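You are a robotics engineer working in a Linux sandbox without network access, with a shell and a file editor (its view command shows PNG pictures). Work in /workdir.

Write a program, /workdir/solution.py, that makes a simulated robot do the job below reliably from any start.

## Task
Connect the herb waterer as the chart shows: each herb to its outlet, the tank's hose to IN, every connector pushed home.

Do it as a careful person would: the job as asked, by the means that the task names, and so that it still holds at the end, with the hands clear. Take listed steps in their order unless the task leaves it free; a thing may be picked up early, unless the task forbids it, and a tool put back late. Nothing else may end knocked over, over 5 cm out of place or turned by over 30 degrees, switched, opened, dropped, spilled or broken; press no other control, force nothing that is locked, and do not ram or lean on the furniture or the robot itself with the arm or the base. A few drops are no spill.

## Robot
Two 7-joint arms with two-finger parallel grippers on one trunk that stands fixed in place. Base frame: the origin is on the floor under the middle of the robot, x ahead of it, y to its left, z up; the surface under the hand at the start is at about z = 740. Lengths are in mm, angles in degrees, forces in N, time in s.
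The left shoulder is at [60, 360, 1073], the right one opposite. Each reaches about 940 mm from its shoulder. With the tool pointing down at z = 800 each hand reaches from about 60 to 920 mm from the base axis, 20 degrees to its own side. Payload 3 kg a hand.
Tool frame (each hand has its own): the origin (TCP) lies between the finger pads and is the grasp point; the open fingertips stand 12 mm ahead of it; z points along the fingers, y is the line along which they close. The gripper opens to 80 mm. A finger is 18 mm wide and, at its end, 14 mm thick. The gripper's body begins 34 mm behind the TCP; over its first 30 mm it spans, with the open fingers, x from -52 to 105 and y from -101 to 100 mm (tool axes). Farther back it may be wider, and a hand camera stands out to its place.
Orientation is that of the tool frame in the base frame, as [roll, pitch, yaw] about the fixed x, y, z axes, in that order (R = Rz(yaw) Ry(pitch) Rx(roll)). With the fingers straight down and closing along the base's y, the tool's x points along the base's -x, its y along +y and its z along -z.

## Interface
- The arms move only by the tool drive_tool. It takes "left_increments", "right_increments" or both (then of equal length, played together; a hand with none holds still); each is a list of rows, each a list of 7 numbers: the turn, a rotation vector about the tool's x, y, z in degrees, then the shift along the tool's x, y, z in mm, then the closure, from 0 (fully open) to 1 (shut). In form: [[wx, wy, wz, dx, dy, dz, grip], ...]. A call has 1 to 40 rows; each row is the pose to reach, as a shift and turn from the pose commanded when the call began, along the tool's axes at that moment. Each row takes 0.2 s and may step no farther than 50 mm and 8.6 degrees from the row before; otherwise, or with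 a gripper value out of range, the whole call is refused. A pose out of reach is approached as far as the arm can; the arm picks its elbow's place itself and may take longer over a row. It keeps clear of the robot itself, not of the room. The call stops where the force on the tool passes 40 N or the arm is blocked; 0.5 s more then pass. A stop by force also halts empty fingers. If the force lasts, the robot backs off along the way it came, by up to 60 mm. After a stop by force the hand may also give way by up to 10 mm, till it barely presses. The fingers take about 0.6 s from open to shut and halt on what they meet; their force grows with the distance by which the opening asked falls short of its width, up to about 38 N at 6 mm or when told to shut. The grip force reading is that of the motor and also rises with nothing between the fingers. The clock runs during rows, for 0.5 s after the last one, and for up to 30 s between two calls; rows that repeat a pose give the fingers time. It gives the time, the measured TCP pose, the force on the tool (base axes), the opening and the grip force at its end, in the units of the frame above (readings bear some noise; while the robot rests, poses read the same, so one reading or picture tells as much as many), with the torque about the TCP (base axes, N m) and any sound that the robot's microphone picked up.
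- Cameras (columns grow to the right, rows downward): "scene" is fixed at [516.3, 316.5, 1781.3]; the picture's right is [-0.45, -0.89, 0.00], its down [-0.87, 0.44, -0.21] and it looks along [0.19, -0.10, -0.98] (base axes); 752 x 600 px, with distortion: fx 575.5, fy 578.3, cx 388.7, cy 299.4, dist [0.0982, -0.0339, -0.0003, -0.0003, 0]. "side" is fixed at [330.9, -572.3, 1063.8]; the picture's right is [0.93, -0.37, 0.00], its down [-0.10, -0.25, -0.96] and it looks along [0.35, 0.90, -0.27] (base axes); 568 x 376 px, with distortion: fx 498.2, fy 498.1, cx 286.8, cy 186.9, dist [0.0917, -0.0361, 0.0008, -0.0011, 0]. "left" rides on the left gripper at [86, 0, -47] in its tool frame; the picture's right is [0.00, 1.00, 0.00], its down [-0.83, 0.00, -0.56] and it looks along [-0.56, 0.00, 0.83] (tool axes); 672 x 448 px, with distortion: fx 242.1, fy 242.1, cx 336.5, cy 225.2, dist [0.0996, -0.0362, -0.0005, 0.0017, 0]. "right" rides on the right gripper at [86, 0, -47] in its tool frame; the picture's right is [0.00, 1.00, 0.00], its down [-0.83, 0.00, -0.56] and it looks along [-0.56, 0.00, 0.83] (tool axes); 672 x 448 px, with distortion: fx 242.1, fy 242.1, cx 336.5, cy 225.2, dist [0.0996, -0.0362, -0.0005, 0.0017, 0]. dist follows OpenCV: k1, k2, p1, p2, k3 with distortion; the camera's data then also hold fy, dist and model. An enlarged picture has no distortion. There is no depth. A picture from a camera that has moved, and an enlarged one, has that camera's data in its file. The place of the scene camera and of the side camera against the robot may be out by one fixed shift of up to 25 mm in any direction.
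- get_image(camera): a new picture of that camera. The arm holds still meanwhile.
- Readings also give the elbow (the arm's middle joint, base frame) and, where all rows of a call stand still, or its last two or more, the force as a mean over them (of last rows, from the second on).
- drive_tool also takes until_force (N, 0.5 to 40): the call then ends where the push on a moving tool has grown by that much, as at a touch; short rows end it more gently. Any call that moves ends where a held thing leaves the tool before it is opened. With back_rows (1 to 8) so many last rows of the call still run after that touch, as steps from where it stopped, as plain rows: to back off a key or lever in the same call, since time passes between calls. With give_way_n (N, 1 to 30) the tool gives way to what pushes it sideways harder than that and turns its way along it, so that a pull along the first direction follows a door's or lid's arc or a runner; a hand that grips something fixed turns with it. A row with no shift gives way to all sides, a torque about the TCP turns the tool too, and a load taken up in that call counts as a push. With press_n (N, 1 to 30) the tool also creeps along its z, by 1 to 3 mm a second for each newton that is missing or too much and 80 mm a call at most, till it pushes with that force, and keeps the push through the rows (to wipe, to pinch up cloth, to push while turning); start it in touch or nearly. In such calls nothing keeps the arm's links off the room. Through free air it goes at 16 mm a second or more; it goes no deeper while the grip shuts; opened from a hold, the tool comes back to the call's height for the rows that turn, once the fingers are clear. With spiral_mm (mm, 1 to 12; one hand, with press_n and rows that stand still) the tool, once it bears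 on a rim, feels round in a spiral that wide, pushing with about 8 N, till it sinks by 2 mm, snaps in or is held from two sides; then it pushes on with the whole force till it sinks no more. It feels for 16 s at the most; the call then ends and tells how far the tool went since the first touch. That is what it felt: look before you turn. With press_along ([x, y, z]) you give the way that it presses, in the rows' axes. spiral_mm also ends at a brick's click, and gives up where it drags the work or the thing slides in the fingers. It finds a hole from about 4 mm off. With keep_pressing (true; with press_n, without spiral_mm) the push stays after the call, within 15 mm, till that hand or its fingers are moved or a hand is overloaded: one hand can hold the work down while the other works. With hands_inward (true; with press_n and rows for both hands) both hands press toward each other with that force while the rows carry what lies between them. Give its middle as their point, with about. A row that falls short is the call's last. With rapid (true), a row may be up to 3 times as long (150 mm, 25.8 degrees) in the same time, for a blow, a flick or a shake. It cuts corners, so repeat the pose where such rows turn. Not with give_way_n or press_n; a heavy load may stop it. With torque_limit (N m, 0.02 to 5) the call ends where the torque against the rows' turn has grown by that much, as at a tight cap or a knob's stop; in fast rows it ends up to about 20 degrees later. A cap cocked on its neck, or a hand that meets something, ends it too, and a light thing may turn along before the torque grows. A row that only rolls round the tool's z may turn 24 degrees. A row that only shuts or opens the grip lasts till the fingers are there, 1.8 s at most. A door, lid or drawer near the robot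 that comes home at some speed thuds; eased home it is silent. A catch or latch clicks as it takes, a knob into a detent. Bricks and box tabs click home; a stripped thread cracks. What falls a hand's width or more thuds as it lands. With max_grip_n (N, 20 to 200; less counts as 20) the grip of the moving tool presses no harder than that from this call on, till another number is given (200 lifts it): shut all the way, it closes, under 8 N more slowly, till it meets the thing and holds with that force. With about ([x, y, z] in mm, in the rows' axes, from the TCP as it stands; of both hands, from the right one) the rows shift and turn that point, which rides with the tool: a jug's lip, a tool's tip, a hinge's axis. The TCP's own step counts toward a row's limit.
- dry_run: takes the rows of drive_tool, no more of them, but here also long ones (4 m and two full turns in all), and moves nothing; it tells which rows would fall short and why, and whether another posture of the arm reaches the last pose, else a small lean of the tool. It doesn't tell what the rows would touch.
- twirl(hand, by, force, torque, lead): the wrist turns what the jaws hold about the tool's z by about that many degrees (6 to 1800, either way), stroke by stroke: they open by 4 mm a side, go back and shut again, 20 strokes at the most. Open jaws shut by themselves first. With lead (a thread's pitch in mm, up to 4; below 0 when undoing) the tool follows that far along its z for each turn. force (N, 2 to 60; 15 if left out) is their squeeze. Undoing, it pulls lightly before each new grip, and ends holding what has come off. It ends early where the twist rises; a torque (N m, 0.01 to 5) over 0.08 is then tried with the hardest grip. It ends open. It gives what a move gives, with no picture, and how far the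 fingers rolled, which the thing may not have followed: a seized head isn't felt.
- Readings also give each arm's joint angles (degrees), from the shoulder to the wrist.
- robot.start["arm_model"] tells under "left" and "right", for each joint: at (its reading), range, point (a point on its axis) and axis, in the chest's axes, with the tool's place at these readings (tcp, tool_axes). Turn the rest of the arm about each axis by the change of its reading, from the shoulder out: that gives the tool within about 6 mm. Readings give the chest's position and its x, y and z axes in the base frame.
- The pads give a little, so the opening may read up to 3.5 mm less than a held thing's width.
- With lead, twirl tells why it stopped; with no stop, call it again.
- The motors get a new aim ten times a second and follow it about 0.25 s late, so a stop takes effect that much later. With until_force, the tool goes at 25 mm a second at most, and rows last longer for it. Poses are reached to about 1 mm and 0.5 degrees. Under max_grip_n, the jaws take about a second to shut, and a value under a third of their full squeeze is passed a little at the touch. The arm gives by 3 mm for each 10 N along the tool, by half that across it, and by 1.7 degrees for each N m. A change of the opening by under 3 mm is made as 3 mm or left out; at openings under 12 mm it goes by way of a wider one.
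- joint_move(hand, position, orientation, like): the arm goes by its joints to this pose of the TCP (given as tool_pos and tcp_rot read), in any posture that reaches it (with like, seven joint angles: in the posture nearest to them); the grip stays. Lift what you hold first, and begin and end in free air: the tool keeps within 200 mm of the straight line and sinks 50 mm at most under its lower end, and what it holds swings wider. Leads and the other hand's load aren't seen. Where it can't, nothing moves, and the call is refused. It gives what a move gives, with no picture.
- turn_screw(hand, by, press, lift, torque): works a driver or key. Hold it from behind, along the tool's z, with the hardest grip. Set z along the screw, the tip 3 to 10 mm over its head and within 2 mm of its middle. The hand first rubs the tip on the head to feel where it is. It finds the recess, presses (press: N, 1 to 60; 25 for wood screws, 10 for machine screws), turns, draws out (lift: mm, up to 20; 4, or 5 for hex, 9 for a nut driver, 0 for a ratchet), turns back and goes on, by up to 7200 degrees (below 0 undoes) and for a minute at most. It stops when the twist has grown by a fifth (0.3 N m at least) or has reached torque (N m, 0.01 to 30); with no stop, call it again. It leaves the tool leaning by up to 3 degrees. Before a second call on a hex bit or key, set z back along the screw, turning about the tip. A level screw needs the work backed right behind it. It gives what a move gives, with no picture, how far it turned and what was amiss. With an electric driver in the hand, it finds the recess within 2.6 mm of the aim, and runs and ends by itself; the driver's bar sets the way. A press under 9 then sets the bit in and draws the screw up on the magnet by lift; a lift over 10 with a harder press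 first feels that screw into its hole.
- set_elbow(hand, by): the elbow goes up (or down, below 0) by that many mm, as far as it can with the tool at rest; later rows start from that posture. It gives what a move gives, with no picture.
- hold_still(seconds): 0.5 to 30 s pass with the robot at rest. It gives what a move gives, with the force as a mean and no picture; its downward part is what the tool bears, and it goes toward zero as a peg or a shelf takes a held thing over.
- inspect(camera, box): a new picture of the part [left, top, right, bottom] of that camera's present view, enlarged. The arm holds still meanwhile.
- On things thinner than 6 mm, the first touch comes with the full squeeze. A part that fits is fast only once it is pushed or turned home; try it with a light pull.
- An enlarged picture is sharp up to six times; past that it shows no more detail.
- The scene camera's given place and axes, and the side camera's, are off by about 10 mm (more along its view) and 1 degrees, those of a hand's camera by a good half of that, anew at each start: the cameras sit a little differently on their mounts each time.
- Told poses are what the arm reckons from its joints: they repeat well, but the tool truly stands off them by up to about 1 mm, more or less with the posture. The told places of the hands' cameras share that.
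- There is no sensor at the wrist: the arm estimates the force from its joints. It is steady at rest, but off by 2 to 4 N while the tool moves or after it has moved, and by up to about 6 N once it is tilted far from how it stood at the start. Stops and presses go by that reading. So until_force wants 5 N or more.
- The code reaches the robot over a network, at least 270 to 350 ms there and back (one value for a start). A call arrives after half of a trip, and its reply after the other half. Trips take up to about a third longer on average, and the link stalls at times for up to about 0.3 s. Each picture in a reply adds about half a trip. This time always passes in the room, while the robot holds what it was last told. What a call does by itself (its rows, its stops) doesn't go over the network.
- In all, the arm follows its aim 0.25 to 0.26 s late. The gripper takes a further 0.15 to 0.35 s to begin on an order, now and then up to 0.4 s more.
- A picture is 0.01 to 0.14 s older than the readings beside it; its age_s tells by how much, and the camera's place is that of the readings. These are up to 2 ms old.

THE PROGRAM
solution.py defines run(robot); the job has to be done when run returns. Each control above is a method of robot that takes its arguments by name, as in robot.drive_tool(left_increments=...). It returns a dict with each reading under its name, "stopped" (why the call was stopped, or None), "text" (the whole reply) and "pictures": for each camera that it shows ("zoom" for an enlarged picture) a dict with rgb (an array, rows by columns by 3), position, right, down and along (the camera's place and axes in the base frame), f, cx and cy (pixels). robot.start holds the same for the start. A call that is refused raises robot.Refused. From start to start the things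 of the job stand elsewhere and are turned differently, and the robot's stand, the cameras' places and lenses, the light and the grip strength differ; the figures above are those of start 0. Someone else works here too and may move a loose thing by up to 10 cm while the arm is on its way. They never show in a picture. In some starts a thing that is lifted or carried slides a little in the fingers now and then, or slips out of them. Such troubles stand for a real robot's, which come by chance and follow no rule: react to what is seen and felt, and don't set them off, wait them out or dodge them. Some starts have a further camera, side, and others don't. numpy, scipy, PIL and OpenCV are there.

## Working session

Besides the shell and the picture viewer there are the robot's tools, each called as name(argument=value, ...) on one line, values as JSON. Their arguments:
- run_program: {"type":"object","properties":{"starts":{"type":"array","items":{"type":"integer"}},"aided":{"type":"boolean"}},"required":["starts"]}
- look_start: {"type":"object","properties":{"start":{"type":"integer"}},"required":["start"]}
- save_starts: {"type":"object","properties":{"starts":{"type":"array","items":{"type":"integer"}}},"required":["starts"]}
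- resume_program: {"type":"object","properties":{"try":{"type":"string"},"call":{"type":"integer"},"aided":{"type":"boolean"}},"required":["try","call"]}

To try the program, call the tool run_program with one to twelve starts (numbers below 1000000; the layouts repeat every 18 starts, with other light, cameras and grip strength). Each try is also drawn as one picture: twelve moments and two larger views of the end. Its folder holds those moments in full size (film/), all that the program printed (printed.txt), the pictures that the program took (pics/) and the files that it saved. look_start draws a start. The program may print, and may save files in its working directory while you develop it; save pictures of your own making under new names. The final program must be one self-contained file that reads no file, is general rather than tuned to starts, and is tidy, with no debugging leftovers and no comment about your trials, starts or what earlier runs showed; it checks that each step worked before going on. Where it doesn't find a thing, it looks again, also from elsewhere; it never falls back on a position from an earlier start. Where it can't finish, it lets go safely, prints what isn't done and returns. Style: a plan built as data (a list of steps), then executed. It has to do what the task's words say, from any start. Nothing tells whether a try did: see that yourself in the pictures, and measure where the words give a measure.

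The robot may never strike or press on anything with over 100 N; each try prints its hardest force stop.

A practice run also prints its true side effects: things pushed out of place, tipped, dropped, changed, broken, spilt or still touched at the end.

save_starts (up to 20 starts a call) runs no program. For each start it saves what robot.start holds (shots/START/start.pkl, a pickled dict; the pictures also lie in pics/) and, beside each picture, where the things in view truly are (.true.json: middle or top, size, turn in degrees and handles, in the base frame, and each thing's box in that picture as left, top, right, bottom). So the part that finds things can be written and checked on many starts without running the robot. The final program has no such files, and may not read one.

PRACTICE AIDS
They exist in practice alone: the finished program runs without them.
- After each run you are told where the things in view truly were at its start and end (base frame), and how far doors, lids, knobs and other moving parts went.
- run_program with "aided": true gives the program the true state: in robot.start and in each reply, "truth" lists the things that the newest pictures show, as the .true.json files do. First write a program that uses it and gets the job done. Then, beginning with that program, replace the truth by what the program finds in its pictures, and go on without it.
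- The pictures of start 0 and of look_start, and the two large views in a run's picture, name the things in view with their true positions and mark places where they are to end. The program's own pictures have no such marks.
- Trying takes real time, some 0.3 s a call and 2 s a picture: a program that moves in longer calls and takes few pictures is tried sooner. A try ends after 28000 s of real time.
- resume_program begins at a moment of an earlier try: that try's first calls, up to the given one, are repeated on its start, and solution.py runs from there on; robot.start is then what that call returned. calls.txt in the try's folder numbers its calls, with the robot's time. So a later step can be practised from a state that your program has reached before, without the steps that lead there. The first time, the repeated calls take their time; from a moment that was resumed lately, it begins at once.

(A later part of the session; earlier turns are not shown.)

```bash
cd /workdir && sed -n 300,395p src/p6_skills.py
```

```text
    def path_of(self, connector, survey):
        """The points of a connector's tube from its boot on."""
        tube = self.tube_of(connector)
        return tube.path_from(connector) if tube and len(tube.path) else first_stretch(survey, connector)

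    def free_place(self, grip, survey, socket):
        """A near place with room round it where a gripped connector can be laid, and taken to its socket
        from, without pulling at a plug or bowing its tube over the table's edge."""
        row, old, tube = self.row, grip.connector, self.tube_of(grip.connector)
        anchor = tube.other_end(old).point(TAIL) if tube else row.sockets[-1]
        longest = max(np.linalg.norm(old.point(TAIL) - anchor),
                      TUBE_LENGTH + (70 if tube in self.loose_tubes(survey) else -70))
        others = sum((survey.silhouette(other) for other in survey.connectors if other is not old), np.uint8(0) * survey.cords)
        room, open_table = (cv2.distanceTransform((busy == 0).astype(np.uint8), cv2.DIST_L2, 3)
                            for busy in (others, survey.cords))
        backward = unit((grip.pose().position - old.position) * [1, 1, 0]) if grip.on_tube else None
        places = []
        for out, along, turn in product(range(115, 216, 10), range(-450, 451, 10), [0] if grip.on_tube else [0, -25, 25]):
            new = Connector(old.colour, row.point(out, along, HALF_WIDTH), old.yaw + turn)
            way = new.position - old.position
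            if np.linalg.norm(way) > 20 and (backward is None or way @ backward > 0.5 * np.linalg.norm(way)):
                pixels = survey.pixels([new.point(ahead) for ahead in (-12, 0, 12)])
                reach = reach_of(row, anchor, new.point(TAIL), TUBE_LENGTH + 10) if tube else 0.0
                places.append((np.linalg.norm(way) / 5 + abs(turn) / 5 + 0.7 * max(reach - survey.edge + 45, 0)
                               - min(sample(room, pixels).min(), 36)
                               - 0.5 * min(sample(open_table, pixels).min(), 12), new))
        for _, new in sorted(places, key=lambda place: place[0]):
            again = Grip(new, HIGH)
            takers = [arm for arm in self.arms if socket is None or arm.posture_for(again.pose(self.home_of(socket, old.colour)))]
            if (np.linalg.norm(new.point(TAIL) - anchor) < longest
                    and grip.arm.posture_for(grip.pose(new)) and self.hand_is_clear(grip.pose(new))
                    and self.hand_is_clear(again.pose(), 12.0)
                    and any(arm.posture_for(again.pose().shifted(-20 * arm.side * row.left)) for arm in takers)):
                return new
        return None

    def rake_start(self, connector, survey):
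        """An arm and a pose for its shut fingers between the boxes and a connector or its tube, or None.
        Where raking has not moved the connector, it is tried once more, farther along the tube."""
        row = self.row
        tried = [start for place, start in self.raked_at if np.linalg.norm(place - connector.position) < 8]
        places = [(connector.point(-4), HALF_WIDTH, 19.5),
                  *((point, TUBE_RADIUS, 15.8) for point in self.path_of(connector, survey)[1:44])]
        places = [place for place in places if all(np.linalg.norm(place[0] - start) > 45 for start in tried)]
        for (place, half, height), tilt in product(places if len(tried) < 2 else [], (22.0, 28.0)):
            start = Pose(place + (half + 8) * row.inward, row.yaw, tilt).at_height(row.table + height)
            prints = finger_prints(start, 0.0, FINGER_THICKNESS)
            arms = self.arms_for(start)
            if arms and self.hand_is_clear(start, 2.0) and all(gap_to(each, prints) > 0.5 for each in survey.connectors):
                return arms[0], start
        return None

    # Handling.

    def take(self, grip):
        """Looks closely at a connector and grips it; gives it as it then lies."""
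        arm, connector = grip.arm, grip.connector
        pose = arm.posture_for(grip.pose())
        arm.asked_opening = grip.opening
        self.fly(arm, pose.shifted(95 * UP))
        self.failed_at.append(pose.position)
        if not grip.on_tube:
            views = [arm.look_at(connector.position, 3)]
            arm.move(pose.shifted(40 * UP))
            views.append(arm.look_at(connector.position, 2.5))
            connector, agreeing = fit_connector(connector, views, [4, 4, 1, 8, 3, 10], 5.0)
            note("close", self.row.measure(connector.position), connector.yaw, connector.pitch, agreeing)
            if agreeing < 0.45:
                raise Trouble("the connector is not as it was seen")
            aim = grip.pose(connector)
            pose = replace(aim, yaw=pose.yaw + wrap(aim.yaw - pose.yaw))
            pose = pose.at_height(max(pose.position[2] - 0.5, self.row.table + grip.rise))
        arm.settle(pose.shifted(18 * UP))
        if arm.glide(pose, speed=30.0, until_force=12.0) and arm.pose.position[2] > pose.position[2] + 2.0:
            raise Trouble("the fingers came down on something")
        arm.set_opening(0.0)
        note("gripped", arm)
        grip.check()
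        self.failed_at.clear()
        return connector

    def carry(self, grip, pose):
        """Lifts a gripped connector and takes it to a pose, as near the boxes as the hand's body allows,
        so that its tube bows out no farther than it must."""
        arm, row = grip.arm, self.row
        start, goal = row.measure([arm.pose.position, pose.position])
        lead = np.clip(goal[1] - start[1], -50, 50) * (1.0 if start[0] < CARRY_OUT + 25 else 0.3)
        arm.move(arm.pose.at_height(row.table + CARRY_HEIGHT), speed=80.0)
        grip.check()
        for out, detour in product(np.arange(CARRY_OUT, CARRY_OUT + 80, 15), (0, 1)):
            way = [replace(arm.pose, position=row.point(out, start[1] + lead, CARRY_HEIGHT)),
                   *[replace(pose, position=row.point(out, goal[1], CARRY_HEIGHT))] * detour,
                   pose.at_height(row.table + CARRY_HEIGHT)]
            if all(self.hand_is_clear(a.toward(b, part), 8.0) for a, b in zip(way, way[1:]) for part in np.arange(0, 0.9, 0.1)):
                break
        note("carry", out, detour)
```

```bash
cd /workdir && cat src/p1_base.py
```

```text
"""Connects the herb waterer as its chart shows.

The hand cameras find the sockets and are calibrated on them, and the chart is
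read against the labels over the sockets. That gives the plan: one step for
each connector. Every step surveys the table, traces the tubes, takes a
connector, pushes it home and checks that it sits.

Lengths are in mm, angles in degrees, forces in N.
"""
from dataclasses import dataclass, replace
from functools import cache
from itertools import combinations, islice, product

import cv2
import numpy as np
from scipy import ndimage
from scipy.optimize import least_squares, linear_sum_assignment
from scipy.spatial.transform import Rotation

# The robot.
SHOULDER = {"left": np.array([60.0, 360.0, 1073.0]), "right": np.array([60.0, -360.0, 1073.0])}
SIDE = {"left": 1.0, "right": -1.0}
CAMERA_IN_TOOL = np.array([86.0, 0.0, -47.0])
FULL_OPENING = 80.0
WRIST_LENGTH, WRIST_OFFSET = 207.0, 88.0
WRIST_MIDDLE, WRIST_RANGE = -32.0, 168.0
LONGEST_STRETCH, FARTHEST_ACROSS = 710.0, 260.0
NOMINAL_TABLE = 740.0

# The equipment.
SOCKET_COUNT = 11
SOCKET_HEIGHT = 40.0
SOCKET_RADIUS = 10.0

UP = np.array([0.0, 0.0, 1.0])


class Trouble(Exception):
    """An action did not work out; the message tells what was seen or felt."""


def unit(vector):
    return vector / np.linalg.norm(vector, axis=-1, keepdims=True)


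def wrap(angle):
    return (angle + 180.0) % 360.0 - 180.0


def heading(yaw, pitch=0.0):
    """The unit vector with this bearing and this rise."""
    yaw, pitch = np.radians([yaw, pitch])
    return np.array([np.cos(yaw) * np.cos(pitch), np.sin(yaw) * np.cos(pitch), np.sin(pitch)])


def bearing(vector):
    return float(np.degrees(np.arctan2(vector[1], vector[0])))


def ring(radius, count=32):
    angles = np.linspace(0, 2 * np.pi, count, endpoint=False)
    return radius * np.column_stack([np.cos(angles), np.sin(angles)])


def disc_kernel(radius):
    size = 2 * int(round(radius)) + 1
    return cv2.getStructuringElement(cv2.MORPH_ELLIPSE, (size, size))


def sample(image, pixels):
    """The image's values at fractional (column, row) places."""
    return ndimage.map_coordinates(image, [pixels[..., 1], pixels[..., 0]], order=1, mode="nearest")


# ---------------------------------------------------------------- pictures

@dataclass
class View:
    """A picture with its camera; the rows of `axes` are its right, down and along."""
    rgb: np.ndarray
    position: np.ndarray
    axes: np.ndarray
    focal: np.ndarray
    centre: np.ndarray
    distortion: np.ndarray

    @classmethod
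    def of(cls, picture):
        axes = np.array([picture["right"], picture["down"], picture["along"]], float)
        return cls(np.asarray(picture["rgb"]), np.array(picture["position"], float),
                   Rotation.from_matrix(axes).as_matrix(),
                   np.array([picture["f"], picture.get("fy", picture["f"])], float),
                   np.array([picture["cx"], picture["cy"]], float),
                   np.array(picture.get("dist", np.zeros(5)), float))

    @property
    def size(self):
        return np.array(self.rgb.shape[1::-1])

    def remounted(self, mount):
        """The view with its camera shifted by mount[:3] and turned by mount[3:], in its own axes."""
        turn = Rotation.from_rotvec(mount[3:], degrees=True).as_matrix()
        return replace(self, position=self.position + mount[:3] @ self.axes, axes=turn.T @ self.axes)

    def project(self, points):
        """The pixels of points; those behind or far beside the camera land outside the picture."""
        local = (np.asarray(points, float) - self.position) @ self.axes.T
        x, y = np.moveaxis(local[..., :2] / np.maximum(local[..., 2:], 1.0), -1, 0)
        k1, k2, p1, p2, k3 = self.distortion
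        r2 = np.minimum(x * x + y * y, 2.6)
        gain = 1 + r2 * (k1 + r2 * (k2 + r2 * k3))
        bent = np.stack([x * gain + 2 * p1 * x * y + p2 * (r2 + 2 * x * x),
                         y * gain + 2 * p2 * x * y + p1 * (r2 + 2 * y * y)], -1)
        return np.where(local[..., 2:] > 1.0, bent * self.focal + self.centre, -1e4)

    def rays(self, pixels):
        flat = ((np.asarray(pixels, float) - self.centre) / self.focal).reshape(-1, 1, 2)
        flat = cv2.undistortPoints(flat, np.eye(3), self.distortion).reshape(-1, 2)
        rays = unit(np.column_stack([flat, np.ones(len(flat))]) @ self.axes)
        return rays.reshape(np.shape(pixels)[:-1] + (3,))

    def on_plane(self, pixels, point, normal=UP):
        rays = self.rays(pixels)
        return self.position + rays * ((point - self.position) @ normal / (rays @ normal))[..., None]

    def shows(self, points, margin=0.0):
        pixels = self.project(points)
        return np.all((pixels >= margin) & (pixels <= self.size - 1 - margin), axis=-1)

    def scale_at(self, point):
        """Pixels per mm at a point."""
        return self.focal[0] / ((point - self.position) @ self.axes[2])

    def resample(self, grid):
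        """The picture's colours at a grid of points."""
        pixels = self.project(grid).astype(np.float32)
        return cv2.remap(self.rgb, pixels[..., 0], pixels[..., 1], cv2.INTER_LINEAR)


def plane_grid(origin, right, down, width, height, step):
    """The points of an image that lies in a plane, with `origin` at its top left."""
    across, along = np.arange(0, width, step), np.arange(0, height, step)
    return origin + across[None, :, None] * right + along[:, None, None] * down


def mosaic(views, grid):
    """The colours at a grid of points, each from the last view that shows it, and where any does."""
    image = np.zeros(grid.shape, np.uint8)
    seen = np.zeros(grid.shape[:2], bool)
    for view in views:
        shown = view.shows(grid, 1.0)
        image[shown] = view.resample(grid)[shown]
        seen |= shown
    return image, seen


# -------------------------------------------------------------------- arms

@dataclass
class Pose:
    """A place of the tool. With all angles 0 the fingers point down and the camera looks along x;
    tilt swings the fingers the way that the camera looks, and roll leans the hand sideways."""
    position: np.ndarray
    yaw: float = 0.0
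    tilt: float = 0.0
    roll: float = 0.0

    @property
    def angles(self):
        return np.array([self.yaw, self.tilt, self.roll])

    @property
    def axes(self):
        turn = Rotation.from_euler("ZXY", [self.yaw, self.roll, -self.tilt], degrees=True)
        return turn.as_matrix() @ np.diag([-1.0, 1.0, -1.0])

    def shifted(self, by):
        return replace(self, position=self.position + by)

    def at_height(self, z):
        return self.shifted((z - self.position[2]) * UP)

    def toward(self, other, part):
        return Pose(self.position + part * (other.position - self.position),
                    *(self.angles + part * (other.angles - self.angles)))

    def to_base(self, points):
        return self.position + np.asarray(points) @ self.axes.T

    def to_tool(self, points):
        return (np.asarray(points) - self.position) @ self.axes


class Link:
    """The robot and its latest readings."""

    def __init__(self, robot):
        self.robot = robot
        self.readings = dict(robot.start)

    def call(self, control, **arguments):
        try:
            reply = getattr(self.robot, control)(**arguments)
        except self.robot.Refused as refusal:
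            raise Trouble(f"the robot refused {control}: {refusal}") from refusal
        self.readings.update(reply)
        return reply


class Arm:
    """One arm with its gripper and its camera."""

    def __init__(self, link, name):
        self.link, self.name = link, name
        self.side = SIDE[name]
        self.asked_opening = self.opening
        self.mount = np.zeros(6)
        self.last_yaw = 0.0
        self.first_pose, self.first_view = self.pose, View.of(link.readings["pictures"][name])

    @property
    def pose(self):
        axes = Rotation.from_euler("xyz", self.reading("tcp_rot"), degrees=True).as_matrix()
        yaw, roll, lean = Rotation.from_matrix(axes @ np.diag([-1.0, 1.0, -1.0])).as_euler("ZXY", degrees=True)
        return Pose(self.reading("tool_pos"), self.last_yaw + wrap(yaw - self.last_yaw), -lean, roll)

    @property
    def opening(self):
        return float(self.reading("opening"))

    @property
    def force(self):
        return self.reading("force")

    def reading(self, what):
        return np.array(self.link.readings[f"{self.name}_{what}"], float)

    def play(self, poses, **options):
        """Drives through poses, one a row, and tells why it stopped early, if it did."""
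        for first in range(0, len(poses), 40):
            start, rows = self.pose, []
            for pose in poses[first:first + 40]:
                turn = Rotation.from_matrix(start.axes.T @ pose.axes).as_rotvec(degrees=True)
                row = [*turn, *start.to_tool(pose.position), np.clip(1 - self.asked_opening / FULL_OPENING, 0, 1)]
                rows.append([float(value) for value in row])
            reply = self.link.call("drive_tool", **{f"{self.name}_increments": rows}, **options)
            self.last_yaw = min(poses[first:first + 40],
                                key=lambda pose: abs(wrap(pose.yaw - self.pose.yaw))).yaw
            if reply["stopped"]:
                return reply["stopped"]
        return None

    def glide(self, *waypoints, speed=200.0, **options):
        """Goes through waypoints, easing in and out, and tells why it stopped early, if it did."""
        path = [self.pose, *waypoints]
        rows_for = [max(np.linalg.norm(b.position - a.position) / (0.2 * speed),
                        np.linalg.norm(b.angles - a.angles) / 7.0, 1e-3) for a, b in zip(path, path[1:])]
        marks = np.concatenate([[0.0], np.cumsum(rows_for)])
        pace = np.ones(int(np.ceil(marks[-1])) + 1)
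        pace[[0, -1]] = 0.5
        poses = []
        for mark in np.cumsum(pace) / pace.sum() * marks[-1]:
            leg = min(np.searchsorted(marks, mark) - 1, len(rows_for) - 1)
            poses.append(path[leg].toward(path[leg + 1], (mark - marks[leg]) / rows_for[leg]))
        return self.play(poses + poses[-1:], **options)

    def move(self, *waypoints, speed=200.0, **options):
        """Glides through free air and makes sure of having arrived."""
        stopped = self.glide(*waypoints, speed=speed, **options)
        if stopped:
            raise Trouble(f"the {self.name} hand was stopped: {stopped}")
        if not self.is_at(waypoints[-1], 3.0):
            self.glide(waypoints[-1], speed=speed / 2, **options)
        if not self.is_at(waypoints[-1], 5.0):
            raise Trouble(f"the {self.name} hand does not reach {np.round(waypoints[-1].position)}")

    def swing(self, pose):
        """Goes by the joints to a pose in free air, into the plain posture with the elbow up."""
        aim, turn = self.aim_and_turn(pose)
        try:
            self.link.call("joint_move", hand=self.name, position=pose.position.tolist(),
                           orientation=Rotation.from_matrix(pose.axes).as_euler("xyz", degrees=True).tolist(),
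                           like=[-self.side * aim, 10.0, 0.0, 120.0, 0.0, 45.0, turn])
            self.last_yaw = aim + self.side * turn
        except Trouble as trouble:
            note("swing", trouble)
        pose = replace(pose, yaw=aim + self.side * turn)
        if not self.is_at(pose, 5.0):
            self.move(pose)

    def settle(self, pose, **options):
        """Moves to a pose and takes out what error is left."""
        self.move(pose, speed=80.0, **options)
        if not self.is_at(pose, 0.4):
            self.play([pose] * 3)

    def is_at(self, pose, tolerance):
        now = self.pose
        return (np.linalg.norm(now.position - pose.position) < tolerance
                and np.linalg.norm(now.angles - pose.angles) < max(tolerance, 1.0))

    def set_opening(self, opening):
        self.asked_opening = opening
        self.play([self.pose] * 3)

    def shift(self, steps, **options):
        """Shifts the tool from where it was last told to be, which under load is not where it is."""
        axes, closure = self.pose.axes, np.clip(1 - self.asked_opening / FULL_OPENING, 0, 1)
        rows = [[0.0, 0.0, 0.0, *map(float, step @ axes), float(closure)] for step in steps]
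        return self.link.call("drive_tool", **{f"{self.name}_increments": rows}, **options)["stopped"]

    def aim_and_turn(self, pose):
        """The arm's bearing and the wrist's turn for a pose."""
        aim = bearing(pose.to_base([0.0, 0.0, -WRIST_LENGTH]) - SHOULDER[self.name])
        return aim, float(wrap(self.side * (pose.yaw - aim) - WRIST_MIDDLE) + WRIST_MIDDLE)

    def posture_for(self, pose):
        """The pose with its yaw in the wrist's range, or None if this arm does not reach it."""
        wrist = pose.to_base([0.0, 0.0, -WRIST_LENGTH]) - SHOULDER[self.name]
        lengthwise = wrist @ pose.axes[:, 2]
        stretch = np.hypot(np.sqrt(wrist @ wrist - lengthwise ** 2) - WRIST_OFFSET, lengthwise)
        aim, turn = self.aim_and_turn(pose)
        if (abs(turn - WRIST_MIDDLE) > WRIST_RANGE or stretch > LONGEST_STRETCH
                or self.side * pose.position[1] < -FARTHEST_ACROSS):
            return None
        return replace(pose, yaw=aim + self.side * turn)

    def strain(self, pose):
        """How awkward a pose is for this arm: its distance, and more near the end of the wrist's turn."""
        return np.linalg.norm(pose.position - SHOULDER[self.name]) + 10 * max(self.aim_and_turn(pose)[1] - 100, 0)

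    def corrected(self, picture):
        """A picture of this hand's camera, placed by the tool's reading and the calibrated mount."""
        view = View.of(picture)
        return replace(view, position=self.pose.to_base(CAMERA_IN_TOOL)).remounted(self.mount)

    def look(self):
        return self.corrected(self.link.call("get_image", camera=self.name)["pictures"][self.name])

    def look_at(self, point, zoom):
        """An enlarged picture round a point."""
        turn = self.pose.axes @ self.first_pose.axes.T
        full = replace(self.first_view, position=self.pose.to_base(CAMERA_IN_TOOL), axes=self.first_view.axes @ turn.T)
        half = full.size / zoom / 2
        middle = np.clip(full.remounted(self.mount).project(point), half, full.size - half)
        box = [int(round(value)) for value in (*(middle - half), *(middle + half))]
        return self.corrected(self.link.call("inspect", camera=self.name, box=box)["pictures"]["zoom"])
```

```bash
cd /workdir && cat src/p2_row.py src/p5_survey.py; cat ev.sh; ls runs | tail -20
```

```text
# ----------------------------------------------------------------- sockets

@dataclass
class Row:
    """The sockets, from left to right, and the line of the front. A batten behind the pots and the
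    waterer keeps them from standing behind that line, but they may stand out from it."""
    sockets: np.ndarray

    def __post_init__(self):
        behind = min(((self.sockets - a) @ unit(np.cross(a - b, UP)) for a, b in combinations(self.sockets, 2)),
                     key=lambda behind: np.abs(behind).sum() + 10 * np.maximum(behind - 1.5, 0).sum())
        in_line = self.sockets[np.abs(behind) < 2.5]
        along = np.linalg.svd((in_line - in_line.mean(axis=0))[:, :2], full_matrices=False)[2][0]
        self.left = np.append(along, 0.0) * np.sign(along[1])
        self.inward = np.cross(self.left, UP)
        self.middle = in_line.mean(axis=0) + (self.sockets.mean(axis=0) - in_line.mean(axis=0)) @ self.left * self.left
        self.yaw = bearing(self.inward)
        self.table = float(np.median(self.sockets[:, 2])) - SOCKET_HEIGHT

    def point(self, out, along, height):
        """The point so far out from the front, left of the row's middle and over the table."""
        foot = np.append(self.middle[:2], self.table)
        return foot - out * self.inward + along * self.left + height * UP

    def measure(self, points):
        """The inverse of `point`."""
        return (np.asarray(points) - self.point(0, 0, 0)) @ np.array([-self.inward, self.left, UP]).T

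    def front_at(self, along):
        """How far out the front really stands here: the boxes need not be quite in line."""
        outs, alongs, _ = self.measure(self.sockets[::-1]).T
        return np.interp(along, alongs, outs)


def spot_sockets(view, table):
    """Rough places of the dark discs that stand upright at the sockets' height."""
    value = cv2.GaussianBlur(view.rgb.max(axis=2), (0, 0), 0.7)
    surround = cv2.morphologyEx(value, cv2.MORPH_CLOSE, disc_kernel(view.focal[0] / 25))
    contours, _ = cv2.findContours((value < 0.55 * surround).astype(np.uint8), cv2.RETR_LIST, cv2.CHAIN_APPROX_NONE)
    level = (table + SOCKET_HEIGHT) * UP
    found = []
    for contour in contours:
        pixels = contour[:, 0].astype(float)
        if len(pixels) < 16 or view.rays(pixels)[:, 2].max() > -0.2:
            continue
        middle, (short, long), _ = cv2.fitEllipse(contour)
        if not abs(cv2.contourArea(contour) / max(np.pi * short * long / 4, 1.0) - 1) < 0.08:
            continue
        place = view.on_plane(np.array(middle), level)
        rim = view.on_plane(pixels, place, heading(0.0))
        radii = np.linalg.norm(rim - place, axis=1)
        if 7.5 < radii.mean() < 11.5 and radii.std() < 1.8:
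            found.append(place)
    return found


def socket_chain(points):
    """Of these points those along the best-filled line across the robot's front, merged, left to right."""
    merged = []
    for point in points:
        if all(np.linalg.norm(point - other) > 20 for other in merged):
            merged.append(point)
    merged, most, chain = np.array(merged).reshape(-1, 3), 0, np.zeros((0, 3))
    for a, b in product(merged, merged):
        if b[1] - a[1] > max(100.0, 1.5 * abs(b[0] - a[0])):
            aside = np.abs((merged - a) @ np.cross(unit(b - a), UP))
            if np.sum(aside < 6) > most:
                most, chain = np.sum(aside < 6), merged[aside < 110]
    chain = chain[np.argsort(-chain[:, 1])]
    return max(np.split(chain, np.flatnonzero(np.diff(chain[:, 1]) < -220) + 1), key=len)


def match_box(sockets, free, discs):
    """The places of a box's sockets that bring its free ones onto the discs seen, by the least move."""
    def cost(places):
        misses = np.linalg.norm(places[free, None] - discs, axis=2).min(axis=1, initial=10.0)
        return misses.sum() + 0.15 * np.linalg.norm(places - sockets, axis=1).mean()

    turns = [Rotation.from_euler("z", turn, degrees=True) for turn in np.arange(-20, 20.1, 0.5)]
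    return min([sockets, *(turn.apply(sockets - sockets[index]) + disc
                           for index, disc, turn in product(free, discs, turns))], key=cost)


def measure_socket(view, row, guess, search=14.0, least_rim=0.85):
    """The middle of the socket near `guess`, on the plane of the front, or None if it is not in plain sight."""
    if not view.shows(guess, 8.0) or unit(guess - view.position) @ row.inward < 0.4:
        return None
    reach, step = SOCKET_RADIUS + 4.0, 0.5
    half = reach + search
    grid = plane_grid(guess + half * (row.left + UP), -row.left, -UP, 2 * half + step, 2 * half + step, step)
    patch = view.resample(grid).max(axis=2).astype(np.float32)
    offsets = np.arange(-reach, reach + step / 2, step)
    template = (np.hypot(*np.meshgrid(offsets, offsets)) > SOCKET_RADIUS).astype(np.float32)
    _, match, _, (column, line) = cv2.minMaxLoc(cv2.matchTemplate(patch, template, cv2.TM_CCOEFF_NORMED))
    if match < 0.55:
        return None
    middle = grid[line + len(offsets) // 2, column + len(offsets) // 2]
    value = view.rgb.max(axis=2).astype(np.float32)
    spokes = ring(1.0, 48)
    radii = np.arange(6.5, 13.45, 0.1)
    for _ in range(2):
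        points = middle + radii[None, :, None] * (spokes @ [row.left, UP])[:, None]
        profiles = sample(value, view.project(points))
        inner, outer = profiles[:, :12].mean(axis=1), profiles[:, -12:].mean(axis=1)
        rise = np.maximum(outer - inner, 1.0)
        edges = radii[-1] + 0.05 - 0.1 * np.clip((profiles - inner[:, None]) / rise[:, None], 0, 1).sum(axis=1)
        good = (rise > 0.6 * np.percentile(rise, 70)) & view.shows(points[:, -1])
        terms = np.column_stack([np.ones(len(spokes)), spokes])
        for limit in (1.0, 0.6):
            if good.mean() < least_rim:
                return None
            circle = np.linalg.lstsq(terms[good], edges[good], rcond=None)[0]
            good &= np.abs(terms @ circle - edges) < limit
        middle = middle + circle[1:] @ [row.left, UP]
    return middle if good.mean() >= least_rim and abs(circle[0] - SOCKET_RADIUS) < 1.5 else None


def adjust_bundle(row, views):
    """Fits the sockets' places and the cameras' mounts to the views, a list for each hand. Gives None
    if the views are too few or do not agree."""
    hands = list(views)
    mounts, sockets = np.zeros((len(hands), 6)), row.sockets
    for _ in range(3):
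        row, sightings = Row(sockets), []
        for hand, mount in enumerate(mounts):
            for view in views[hands[hand]]:
                mounted = view.remounted(mount)
                found = [(index, measure_socket(mounted, row, socket)) for index, socket in enumerate(sockets)]
                found = [(index, place) for index, place in found if place is not None]
                if found:
                    indices, places = zip(*found)
                    sightings.append((hand, view, list(indices), unit(np.array(places) - mounted.position) @ mounted.axes.T))

        def errors(values, start=sockets, sightings=sightings):
            trial_mounts, trial = values[:mounts.size].reshape(-1, 6), values[mounts.size:].reshape(-1, 3)
            misses = [0.01 * (trial - start).ravel(), (trial_mounts * [0.02, 0.02, 0.02, 0.2, 0.2, 0.2]).ravel()]
            for hand, view, indices, rays in sightings:
                mounted = view.remounted(trial_mounts[hand])
                misses.append(np.cross((trial[indices] - mounted.position) @ mounted.axes.T, rays).ravel())
            return np.concatenate(misses)

        fit = least_squares(errors, np.concatenate([mounts.ravel(), sockets.ravel()]), loss="soft_l1", f_scale=0.5)
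        mounts, sockets = fit.x[:mounts.size].reshape(-1, 6), fit.x[mounts.size:].reshape(-1, 3)
    counts = np.bincount([index for sighting in sightings for index in sighting[2]], minlength=len(sockets))
    fewest_views = min(sum(sighting[0] == hand for sighting in sightings) for hand in range(len(hands)))
    if counts.min() < 2 or fewest_views < 5 or np.sqrt(np.mean(fit.fun ** 2)) > 1.0:
        return None
    return Row(sockets), dict(zip(hands, mounts))


def follow_box(row, box, free, views):
    """The places of a box's sockets, after it may have slid a little, from views of the free ones."""
    sockets = row.sockets[box]
    rays = []
    for view, index in product(views, free):
        place = measure_socket(view, row, row.sockets[index], least_rim=0.65)
        if place is not None:
            rays.append((box.index(index), view.position, unit(place - view.position)))
    if not rays:
        raise Trouble("the socket is not in sight")
    middle = sockets.mean(axis=0)

    def moved(change):
        return Rotation.from_euler("z", change[3], degrees=True).apply(sockets - middle) + middle + change[:3]

    def misses(change):
        return np.concatenate([np.cross(moved(change)[index] - eye, ray) for index, eye, ray in rays]
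                              + [change * [0.05, 0.02, 0.05, 0.1]])

    return moved(least_squares(misses, np.zeros(4), loss="soft_l1", f_scale=0.5).x)


# ------------------------------------------------------------------ survey

class Survey:
    """The table in front of the sockets as a map, 1 mm a pixel, made of views from one place."""

    def __init__(self, views, row, plugged):
        self.views, self.row, self.eye = views, row, views[0].position
        self.grid = plane_grid(row.point(-20, 580, TUBE_RADIUS), -row.left, -row.inward, 1160, 380, 1.0)
        self.rgb, self.seen = mosaic(views, self.grid)
        self.dark, self.middles = tube_maps(self.rgb)
        out, along, _ = np.moveaxis(row.measure(self.grid), -1, 0)
        self.edge = self.find_edge()
        bluish = (tint(cv2.blur(self.rgb, (3, 3)), "blue") > -0.17) & (out < 130) & (along < row.measure(row.sockets[-1])[1])
        tank = cv2.morphologyEx((bluish & self.seen).astype(np.uint8), cv2.MORPH_OPEN, disc_kernel(12))
        self.tank = np.column_stack([out[tank > 0], along[tank > 0]])
        self.blue = (tint(self.rgb, "blue") > 0.1) & (tank == 0)
        self.on_table = (self.seen & (out > row.front_at(along) + 2) & (out < self.edge + 15)
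                         & (cv2.dilate(tank, disc_kernel(6)) == 0))
        self.beyond = self.seen & (out > self.edge + 2)
        self.connectors = self.spot("green", plugged)
        if all(connector.colour != "blue" for connector in plugged):
            self.connectors += self.spot("blue", plugged)[:1]
        self.cords = (self.dark > 0.8) | self.blue
        for connector in self.connectors:
            self.cords &= (self.dark > 0.8) | (cv2.dilate(self.silhouette(connector), disc_kernel(2)) == 0)

    def find_edge(self):
        """How far out the table ends: the strongest change of colour that runs all along the row."""
        first = 200
        profile = np.median(self.rgb[first:-20, 200:-200].astype(np.float32), axis=1)
        line = first + np.abs(ndimage.gaussian_filter1d(profile, 1.5, axis=0, order=1)).sum(axis=1).argmax()
        return self.row.measure(self.grid[line, 0])[0]

    def cords_at(self, points):
        """How many of these points lie under a tube or the hose."""
        columns, lines = np.round(self.pixels(points)).astype(int).T
        return int(self.cords[np.clip(lines, 0, len(self.cords) - 1), np.clip(columns, 0, self.cords.shape[1] - 1)].sum())

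    def pixels(self, points):
        """Where points appear in the map."""
        rays = np.asarray(points) - self.eye
        points = self.eye + rays * (self.grid[0, 0, 2] - self.eye[2]) / rays[..., 2:]
        return (points - self.grid[0, 0]) @ np.array([-self.row.left, -self.row.inward]).T

    def points(self, pixels, height=TUBE_RADIUS):
        """The points so high over the table that appear at these pixels."""
        rays = self.grid[0, 0] + np.asarray(pixels) @ [-self.row.left, -self.row.inward] - self.eye
        return self.eye + rays * (self.row.table + height - self.eye[2]) / rays[..., 2:]

    def silhouette(self, connector, corner=(0, 0), shape=None):
        """The connector's shape in the map, or in the part of it with this corner and shape."""
        image = np.zeros(shape or self.seen.shape, np.uint8)
        for hull in connector.hulls():
            corners = np.round(16 * (self.pixels(hull) - corner)).astype(np.int32)
            cv2.fillConvexPoly(image, cv2.convexHull(corners), 1, shift=4)
        return image

    def spot(self, colour, plugged):
        """The loose connectors of a colour, the plainest first."""
        coloured = (tint(cv2.GaussianBlur(self.rgb, (0, 0), 0.7), colour) > 0) & self.on_table
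        covered = (self.dark > 0.5) | (cv2.dilate(self.blue.astype(np.uint8), disc_kernel(1)) > 0) & (colour != "blue")
        evidence = np.where(coloured, 1.0, np.where(covered, 0.0, -1.0)).astype(np.float32)
        for connector in plugged:
            evidence[cv2.dilate(self.silhouette(connector), disc_kernel(4)) > 0] = 0.0
        evidence, found = np.pad(evidence, 60, constant_values=-1.0), []
        crowding = cv2.blur((evidence > 0).astype(np.float32), (13, 13))
        while crowding.max() > 0.45 and len(found) < SOCKET_COUNT + 3:
            line, column = np.unravel_index(crowding.argmax(), crowding.shape)
            match, guess = self.best_template(colour, evidence[line - 60:line + 61, column - 60:column + 61],
                                              np.array([column, line]) - 60)
            crowding[line - 6:line + 7, column - 6:column + 7] = 0.0
            if match < 0.42:
                continue
            connector, agreeing = fit_connector(guess, self.sharpest(guess.position), [3, 3, 0.2, 8, 2, 3])
            connector = connector if agreeing > 0.35 else guess
            explained = np.pad(cv2.dilate(self.silhouette(connector), disc_kernel(1)), 60) > 0
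            evidence[explained], crowding[explained] = -0.3, 0.0
            found.append((match, connector))
        return [connector for _, connector in sorted(found, key=lambda entry: -entry[0])]

    def best_template(self, colour, evidence, pixel):
        """The lying connector that best explains the evidence round a pixel of the map, and how well."""
        best = (-1.0, None)
        for yaw in range(0, 360, 10):
            trial = Connector(colour, self.points(pixel, HALF_WIDTH), yaw)
            body = self.silhouette(trial, pixel - 42, (85, 85))
            template = ((1.25 * body - 0.25 * cv2.dilate(body, disc_kernel(2))) / body.sum()).astype(np.float32)
            _, match, _, place = cv2.minMaxLoc(cv2.matchTemplate(evidence, template, cv2.TM_CCORR))
            trial.position = self.points(pixel + np.array(place) - 18, HALF_WIDTH)
            if colour == "green":
                behind, ahead = (sample(self.dark, self.pixels([trial.point(way * along) for along in range(25, 36)]))
                                 for way in (-1, 1))
                match += 0.12 * (behind.mean() - ahead.mean())
            if match > best[0]:
                best = (match, trial)
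        return best

    def sharpest(self, point):
        """The best view of a point, in a list; an empty one if there is none."""
        views = [view for view in self.views if view.shows(point, 30 * view.scale_at(point))]
        return sorted(views, key=lambda view: view.focal[0])[-1:]


def tube_maps(rgb):
    """How much each pixel looks like black tube, and like the sheen along its middle, from 0 to 1."""
    smooth = cv2.GaussianBlur(rgb, (0, 0), 0.7)
    value = smooth.max(axis=2)
    surround = cv2.blur(cv2.morphologyEx(value, cv2.MORPH_CLOSE, disc_kernel(16)), (9, 9)).astype(np.float32)
    dark = np.clip((0.5 - value / (surround + 1)) / 0.22, 0.0, 1.0).astype(np.float32)
    inside = np.minimum(cv2.GaussianBlur(dark, (0, 0), 1.3) / 0.85, 1.0)
    ridge = cv2.morphologyEx(smooth[..., 2], cv2.MORPH_TOPHAT, disc_kernel(2)) / (0.03 * surround + 1)
    return dark, inside * (0.9 + 0.1 * np.minimum(ridge, 1.0))
# brief events of a run
cut -c1-${2:-150} runs/$1/events.txt | grep -v -E '\] (close|gripped|held|moved|push back)|carry 135.00 0|push 30.00 ..heard: snap|gap (-|0\.[0-4])'
019_start1
019_start2
020_start1
021_start1
021_start2
021_start4
022_start2
023_start2
024_start114
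024_start116
024_start119
025_start114
025_start119
026_start111
026_start113
026_start124
026_start125
027_start111
027_start124
027_start125
```

```bash
cd /workdir && cut -c1-230 runs/027_start111/events.txt | sed -n 1,200p | grep -n -E 'spiral|push|held|PRINT|MOVE|close|gap' | cut -c1-220 | head -90
```

```text
3:[69 p36 t116] MOVE pot 1 to outlet 3 0 [ 52.  343.6   7.5] 88 [90, 90, 90, 90, 90] 11 279.00
6:[82 p41 t147] MOVE pot 1 to outlet 3 0 [138.1 329.6   7.6] 116 [90, 90, 90, 90, 90] 11 280.00
7:[87 p43 t164] close [137.7 328.6   8.5] 115.91 -1.29 0.92
10:[97 p46 t181] held [ 0.  -0.4 -0.9] 0.01 0.11 0.11 0.57 box [ 0.1 -1.6 -0.3] 0.68
11:[100 p46 t193] push 30.00 ['heard: snap'] [ 1.4  1.4 -0.8] -0.69 [ 1.3  2.6 -0.1] [ 0.   0.5 -0. ]
12:[104 p47 t199] gap 0.41 [1.9 0.8 0. ]
13:[110 p52 t202] MOVE pot 1 to outlet 3 5 [  92.6 -152.7    7.6] 275 [90, 90, 90, 90, 90] 10 281.00
15:[123 p57 t230] MOVE pot 1 to outlet 3 5 [ 137.  -152.2    7.6] 260 [90, 90, 90, 90, 90] 10 280.00
16:[129 p59 t251] close [ 137.  -150.8   10.2] 260.44 1.86 0.91
19:[139 p62 t268] held [ 0.  -0.4 -0.5] 0.29 0.78 0.26 0.82 box [-0.3 -0.1  0.4] 0.12
20:[142 p62 t280] push 30.00 ['heard: snap'] [ 1.  -0.4  0.4] -0.92 [ 0.2 -0.6 -0.4] [-0.   0.3  0. ]
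21:[146 p63 t285] gap 0.01 [ 0.4 -0.5  0. ]
23:[152 p68 t288] MOVE pot 5 to outlet 2 10 [ 125.4 -400.5    7.5] 274 [90, 90, 90, 90] 9 279.00
24:[158 p70 t308] close [ 126.  -401.4    8.5] 274.14 -0.36 0.92
27:[168 p73 t325] held [ 0.   0.  -0.9] 0.07 0.13 -0.06 0.57 box [1.1 0.  0.2] 0.38
28:[172 p73 t338] push 30.00 ['heard: snap'] [ 0.1 -0.5 -0.3] -0.27 [-5.5  1.1  3.8] [-0.4  0.  -0.2]
29:[176 p74 t344] gap -0.13 [-0.5 -0.8  0. ]
30:[182 p79 t347] MOVE pot 5 to outlet 2 4 [209.8 167.3   7.5] 104 [90, 89, 89, 90] 8 280.00
31:[187 p81 t363] close [207.2 163.3   9.3] 100.35 -0.37 0.91
34:[197 p84 t380] held [ 0.  -0.5 -0.8] -0.14 -1.25 -0.07 0.75 box [ 2.8 -0.2  0.1] -0.10
35:[201 p84 t392] push 30.00 ['heard: snap'] [-2.6  0.5 -0.1] -0.55 [-2.4  1.7  3.8] [-0.1  0.1 -0. ]
36:[205 p85 t398] gap 0.70 [-0.4 -0.3  0. ]
38:[210 p85 t412] push 33.00 [] [ 0.4  0.2 -0.1] -0.50 [-5.5 -0.5  2.3] [-0.2 -0.1 -0.1]
39:[214 p86 t418] gap -0.36 [-0.4 -0.3  0. ]
41:[220 p91 t421] MOVE the tank's hose t 8 [ 91.9 -47.2   7.5] 89 [90, 90, 90] 7 279.00
44:[232 p96 t445] MOVE the tank's hose t 8 [142.9 -55.9   7.5] 109 [90, 90, 90] 7 280.00
45:[237 p98 t460] close [142.1 -58.6   8.8] 106.67 1.50 0.80
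48:[247 p101 t478] held [ 0.  -0.3 -0.3] 0.00 -3.99 -0.10 0.80 box [-0.1 -0.2  0.1] 0.36
49:[251 p101 t490] push 30.00 [] [-5.4 -0.3 -0.9] -0.29 [-4.8  3.5  4.1] [-0.3  0.1 -0.2]
50:[252 p101 t507] spiral [-4.8 -1.3  3.5] clock: 506.6
60:[253 p101 t514] push 28.00 ['heard: snap'] [ 7.1 -0.7  1.1] -0.87 [-7.1  0.6  3. ] [-0.3 -0.1 -0.2]
61:[257 p102 t520] gap -0.26 [-0.9  0.2  0. ]
63:[263 p107 t523] MOVE pot 2 to outlet 5 1 [178.6 348.3   7.5] 77 [90, 90, 90] 6 279.00
64:[269 p109 t540] close [179.  344.9   8.4] 77.09 -1.09 0.92
67:[278 p112 t556] held [ 0.  -0.  -0.4] 0.00 0.63 -0.19 0.55 box [-1.1  1.1  0.4] -0.41
68:[282 p112 t568] push 30.00 ['heard: snap'] [ 1.7  0.5 -0.7] -0.97 [ 2.   0.6 -0.6] [-0.   0.3  0. ]
69:[286 p113 t574] gap 0.14 [ 1.  -0.5  0. ]
70:[292 p118 t577] MOVE pot 2 to outlet 5 7 [ 132.3 -233.7    7.5] 278 [90, 90, 90] 5 280.00
71:[298 p120 t594] close [ 131.2 -232.1    9.7] 279.09 -2.81 0.84
74:[308 p123 t610] held [ 0.  -0.2 -0.4] -0.13 2.71 -0.11 0.85 box [ 1.1 -0.  -0.4] 0.66
75:[312 p123 t623] push 30.00 ['heard: snap'] [-1.8  0.2 -0.3] -0.19 [-6.8  0.7  3.8] [-0.2 -0.1 -0.1]
76:[316 p124 t629] gap 0.67 [-1.1 -0.5  0. ]
78:[321 p124 t642] push 33.00 [] [0.6 0.3 0.7] -0.30 [-4.8  1.1  3.4] [-0.3 -0.3 -0.2]
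79:[325 p125 t648] gap -0.17 [-1.9 -0.3  0. ]
81:[331 p130 t651] MOVE pot 4 to outlet 4 9 [ 195.  -234.6    7.6] 283 [90, 90] 4 280.00
82:[336 p132 t664] close [ 194.2 -235.9    9.3] 284.17 -0.20 0.92
85:[346 p135 t681] held [ 0.  -0.1 -0.6] 0.06 -2.00 -0.10 0.81 box [ 2.8 -0.8 -0.8] -0.51
86:[350 p135 t692] push 30.00 [] [-6.6  0.5 -3.7] -1.10 [-3.1  2.7  3.3] [-0.3 -0.3 -0.1]
87:[351 p135 t710] spiral [-5.  -1.   2.8] clock: 709.6
97:[352 p135 t715] push 28.00 [] [ 1.8 -0.5 -1.3] -2.65 [-2.9  2.   4.6] [-0.3  0.  -0.1]
98:[356 p136 t721] gap 5.65 [-0.3  0.7  0. ]
100:[361 p136 t735] push 33.00 ['heard: snap'] [-0.9  0.5 -0.5] -0.50 [-6.8  0.3  7.4] [-0.2 -0.  -0.2]
101:[365 p137 t742] gap 1.19 [-0.   0.7  0. ]
103:[370 p137 t756] push 36.00 [] [ 0.7  0.2 -0.4] -0.80 [-6.6  1.7  2.6] [-0.1 -0.3  0. ]
104:[374 p138 t762] gap -0.24 [-0.3  0.5  0. ]
105:[380 p143 t765] MOVE pot 4 to outlet 4 6 [209.9 247.1   7.6] 78 [45, 45] 3 279.00
107:[386 p143 t784] PRINT pot 4 to outlet 4 (from the left): the fingers came down on something
108:[395 p148 t794] MOVE pot 4 to outlet 4 6 [210.5 246.    7.6] 79 [90, 90] 3 280.00
111:[412 p153 t827] MOVE pot 4 to outlet 4 6 [194.9 224.1   7.6] 83 [90, 90] 3 280.00
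112:[417 p155 t840] close [195.8 222.6  10.8] 83.22 -5.95 0.89
115:[427 p158 t856] held [ 0.  -0.2 -0.4] 0.05 4.32 -0.25 0.62 box [-0.9 -0.2 -0. ] -0.41
116:[431 p158 t869] push 30.00 ['heard: snap'] [ 0.1 -0.1  0.1] -0.48 [3.  1.3 1.4] [ 0.   0.6 -0.2]
117:[435 p159 t875] gap -0.13 [-0.6 -0.5  0. ]
119:[441 p164 t878] MOVE pot 3 to outlet 1 2 [234.8 242.3   7.5] 80 [90] 2 281.00
121:[446 p166 t890] close [234.3 241.3   8.1] 79.69 -0.66 0.92
124:[461 p171 t911] MOVE pot 3 to outlet 1 2 [200.7 261.2   7.6] 78 [90] 2 280.00
125:[466 p173 t923] close [200.7 260.7   7.4] 77.49 0.75 0.93
128:[476 p176 t940] held [ 0.  -0.4  1.6] 1.05 1.13 0.25 0.84 box [ 1.4  0.2 -0.4] 0.35
129:[479 p176 t951] push 30.00 ['heard: snap'] [-1.1 -0.3  0.8] -0.27 [ 0.7  0.  -2.1] [ 0.1  0.2 -0.2]
130:[483 p177 t957] gap 0.44 [-0.9 -0.3  0. ]
131:[489 p182 t960] MOVE pot 3 to outlet 1 3 [ 255.9 -302.     7.6] 281 [90] 1 280.00
132:[495 p184 t974] close [ 255.3 -300.5    9.2] 280.65 -1.65 0.91
135:[504 p187 t990] held [ 0.1 -0.2 -1.4] -0.00 1.82 0.35 0.58 box [2.4 0.6 0.9] -0.58
136:[508 p187 t1003] push 30.00 ['heard: snap'] [-1.5 -0.4 -0.2] -0.28 [-3.3  0.7  3.1] [-0.3  0.1 -0.1]
137:[512 p188 t1009] gap -0.24 [-0.1 -0.5  0. ]
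138:[516 p189 t1019] gap 0.41 [ 1.9 -0.2  0. ]
139:[520 p190 t1027] gap 0.25 [-3.  -0.5  0. ]
140:[524 p191 t1035] gap 0.15 [1.1 0.  0. ]
141:[528 p192 t1044] gap 0.04 [-3.  -0.2  0. ]
142:[532 p193 t1052] gap 0.32 [-1.  -0.5  0. ]
143:[534 p194 t1055] gap -0.19 [-3.2 -0.9  0. ]
144:[536 p195 t1057] gap 0.13 [-3.5 -0.2  0. ]
145:[540 p196 t1067] gap -0.03 [-1.1  0.5  0. ]
146:[544 p197 t1076] gap -0.09 [-3.4 -0.4  0. ]
147:[548 p198 t1084] gap -0.03 [-1.3  0.2  0. ]
148:[552 p199 t1092] gap -0.07 [-2.8 -1.3  0. ]
149:[552 p199 t1092] PRINT All connectors are home.
```

```bash
cd /workdir && grep -E 'moved|push back|push 33|gap|MOVE|PRINT|tank' runs/027_start125/events.txt | cut -c1-200 | head -70
```

```text
[59 p31 t90] push back [0, 1, 2] [50.4 38.9 26.3] left [ 62.6 251.6  44.4] [ 0.  33.2 -0.1] F[-3.5 -0.2 -0.4] o0.0
[60 p31 t92] push 33.00 [] [-38.8  -1.1   0.3] -0.10 [-2.7  0.2 -0.5] [ 0.2 -0.4  0.2]
[68 p36 t99] MOVE pot 5 to outlet 2 10 [  17.5 -124.3    7.6] 316 [37, 35, 47, 7, 7] 11 279.00
[88 p43 t143] MOVE pot 1 to outlet 3 0 [150.7 422.2   7.6] 91 [90, 56, 58, 90, 56] 11 280.00
[101 p48 t175] MOVE pot 5 to outlet 2 10 [  17.6 -124.8    7.6] 317 [90, 90, 90, 90, 90] 11 279.00
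[114 p53 t202] MOVE pot 1 to outlet 3 0 [ 95.7 258.    7.5] 85 [90, 90, 90, 90, 90] 11 280.00
[126 p58 t228] MOVE pot 1 to outlet 3 0 [183.6 424.7   7.6] 99 [90, 90, 90, 90, 90] 11 280.00
[149 p64 t282] gap 5.70 [26.2  6.7  0. ]
[154 p64 t299] push 33.00 [] [15.7  4.6 -2. ] -0.80 [-23.9   0.3   1.8] [-0.  -0.1  0.1]
[158 p65 t305] gap 12.54 [19.6  3.9  0. ]
[167 p66 t327] gap 14.47 [-0.9  0.7  0. ]
[174 p67 t339] gap 14.37 [-1.1  0.4  0. ]
[181 p68 t352] gap 14.14 [-2.   0.5  0. ]
[181 p68 t352] PRINT pot 1 to outlet 3 (from the left): the connector stays 14.1 mm short of home
[189 p73 t359] moved [0, 1, 2] [46.8 23.3 -0.2 13.3 13.3 13. ]
[192 p73 t368] push back [0, 1, 2] [ 1.1 13.3 24.4] left [ 37.1 262.2  44.3] [ 0.5 33.1  0.3] F[-0.3 -2.5 -1.4] o0.0
[193 p73 t373] push 33.00 [] [-6.7 -0.5  0.8] -0.10 [-1.7 -1.6 -1.9] [ 0.2 -0.3  0.1]
[201 p78 t380] moved [0, 1, 2] [ 3.8  8.1 12.5 -2.3 -2.7 -3.1]
[204 p78 t389] push back [0, 1, 2] [-0.2  7.2 13.4] left [ 31.5 259.4  44.9] [-0.2 32.8  0.4] F[-2.5 -2.1 -1.5] o0.0
[205 p78 t396] push 33.00 [] [ 1.   1.3 -4.2] -1.30 [-4.  -1.6  0. ] [ 0.1 -0.1  0.2]
[213 p83 t402] moved [0, 1, 2] [ 2.3  8.4 14.5 -4.4 -4.7 -4.9]
[213 p83 t402] MOVE pot 1 to outlet 3 5 [ 114.3 -149.5    7.6] 279 [23, 66, 69, 54, 53] 11 280.00
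[236 p89 t452] gap 5.33 [ 1.4 -2.1  0. ]
[241 p89 t465] push 33.00 ['heard: snap'] [-0.8 -1.4 -1.5] -0.40 [4.2 0.7 0.6] [0.1 0.1 0.3]
[245 p90 t471] gap 2.04 [-1.6 -1.2  0. ]
[254 p91 t492] gap -0.10 [ 0.9 -0.3  0. ]
[260 p96 t495] MOVE pot 5 to outlet 2 10 [ 136.9 -330.8    7.5] 258 [69, 68, 66, 67] 10 280.00
[276 p101 t526] MOVE pot 5 to outlet 2 10 [ 139.8 -334.6    7.5] 272 [68, 69, 58, 52] 10 280.00
[295 p108 t561] MOVE pot 5 to outlet 2 10 [ 114.2 -351.5    7.5] 272 [68, 67, 59, 67] 10 280.00
[318 p114 t610] gap 0.50 [ 0.7 -1.5  0. ]
[324 p119 t613] MOVE pot 5 to outlet 2 4 [176.3 171.5   7.6] 99 [30, 69, 67, 65] 9 279.00
[347 p125 t664] gap 0.68 [-0.6 -0.2  0. ]
[352 p125 t677] push 33.00 [] [ 0.7 -0.4 -0.6] -0.50 [-4.5 -2.4  0.3] [ 0.2 -0.3  0.3]
[356 p126 t682] gap 0.10 [-0.6 -0.7  0. ]
[362 p131 t685] MOVE the tank's hose t 8 [133.3 -60.5   7.5] 95 [69, 65, 66] 8 279.00
[384 p137 t734] gap 0.91 [-1.8 -0.3  0. ]
[389 p137 t747] push 33.00 [] [1.2 0.3 0.1] -0.40 [-3.2  1.1  2.5] [-0.3  0.2 -0.2]
[393 p138 t753] gap -0.41 [-2.2  0.2  0. ]
[399 p143 t756] MOVE pot 2 to outlet 5 1 [126.5 277.    7.6] 90 [68, 60, 66] 7 280.00
[423 p149 t810] gap 0.10 [-0.6 -0.2  0. ]
[429 p154 t814] MOVE pot 2 to outlet 5 7 [ 196.7 -233.2    7.6] 259 [21, 63, 21] 6 280.00
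[447 p159 t848] MOVE pot 2 to outlet 5 7 [ 173.  -221.7    7.6] 254 [42, 36, 67] 6 280.00
[470 p165 t898] gap 0.80 [-0.6 -0.7  0. ]
[475 p165 t912] push 33.00 [] [ 0.6 -0.2 -0.6] -0.20 [-6.4 -3.  -2.1] [ 0.1 -0.2  0.2]
[479 p166 t917] gap 0.11 [-0.4 -0.2  0. ]
[485 p171 t920] MOVE pot 3 to outlet 1 2 [246.9 267.4   7.6] 92 [68, 65] 5 280.00
[511 p177 t977] gap 0.28 [ 1.4 -0.1  0. ]
[517 p182 t980] MOVE pot 3 to outlet 1 3 [ 226.3 -304.8    7.5] 279 [53, 68] 4 280.00
[539 p188 t1025] gap 0.11 [-0.4 -0.5  0. ]
[545 p193 t1028] MOVE pot 4 to outlet 4 9 [ 216.1 -236.3    7.6] 286 [40] 3 280.00
[564 p200 t1058] MOVE pot 4 to outlet 4 9 [ 213.6 -269.6    7.5] 286 [40] 3 280.00
[584 p207 t1089] MOVE pot 4 to outlet 4 9 [ 213.4 -298.6    7.6] 285 [34] 3 280.00
[606 p213 t1134] gap 0.73 [ 0.8 -0.   0. ]
[611 p213 t1146] push 33.00 [] [-0.2 -0.4  0.2] -0.70 [-6.5  0.   1.8] [ 0.2 -0.2  0.1]
[615 p214 t1152] gap -0.10 [0.6 0.5 0. ]
[621 p219 t1156] MOVE pot 4 to outlet 4 6 [263.2 225.7   8.4] 80 [42] 2 280.00
[643 p225 t1201] gap 0.13 [ 0.5 -0.5  0. ]
[647 p226 t1211] gap None None
[649 p227 t1213] gap None None
[649 p227 t1213] PRINT pot 1 to outlet 3 (from the left): the connector has not stayed in its socket
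[653 p228 t1219] gap 0.15 [ 1.1 -0.8  0. ]
[657 p229 t1227] gap 0.18 [ 2.5 -0.6  0. ]
[661 p230 t1235] gap 0.41 [ 1.8 -0.3  0. ]
[663 p231 t1237] gap 0.05 [ 1.8 -1.1  0. ]
[665 p232 t1240] gap 0.05 [ 1.8 -0.8  0. ]
[669 p233 t1248] gap 0.03 [ 1.2 -0.3  0. ]
[673 p234 t1256] gap 0.18 [ 2.2 -1.1  0. ]
[677 p235 t1265] gap 0.52 [ 1.5 -0.1  0. ]
[681 p236 t1273] gap 0.06 [ 2.3 -0.3  0. ]
[687 p241 t1276] MOVE pot 1 to outlet 3 0 [ 74.  408.    7.5] 52 [90] 1 280.00
```

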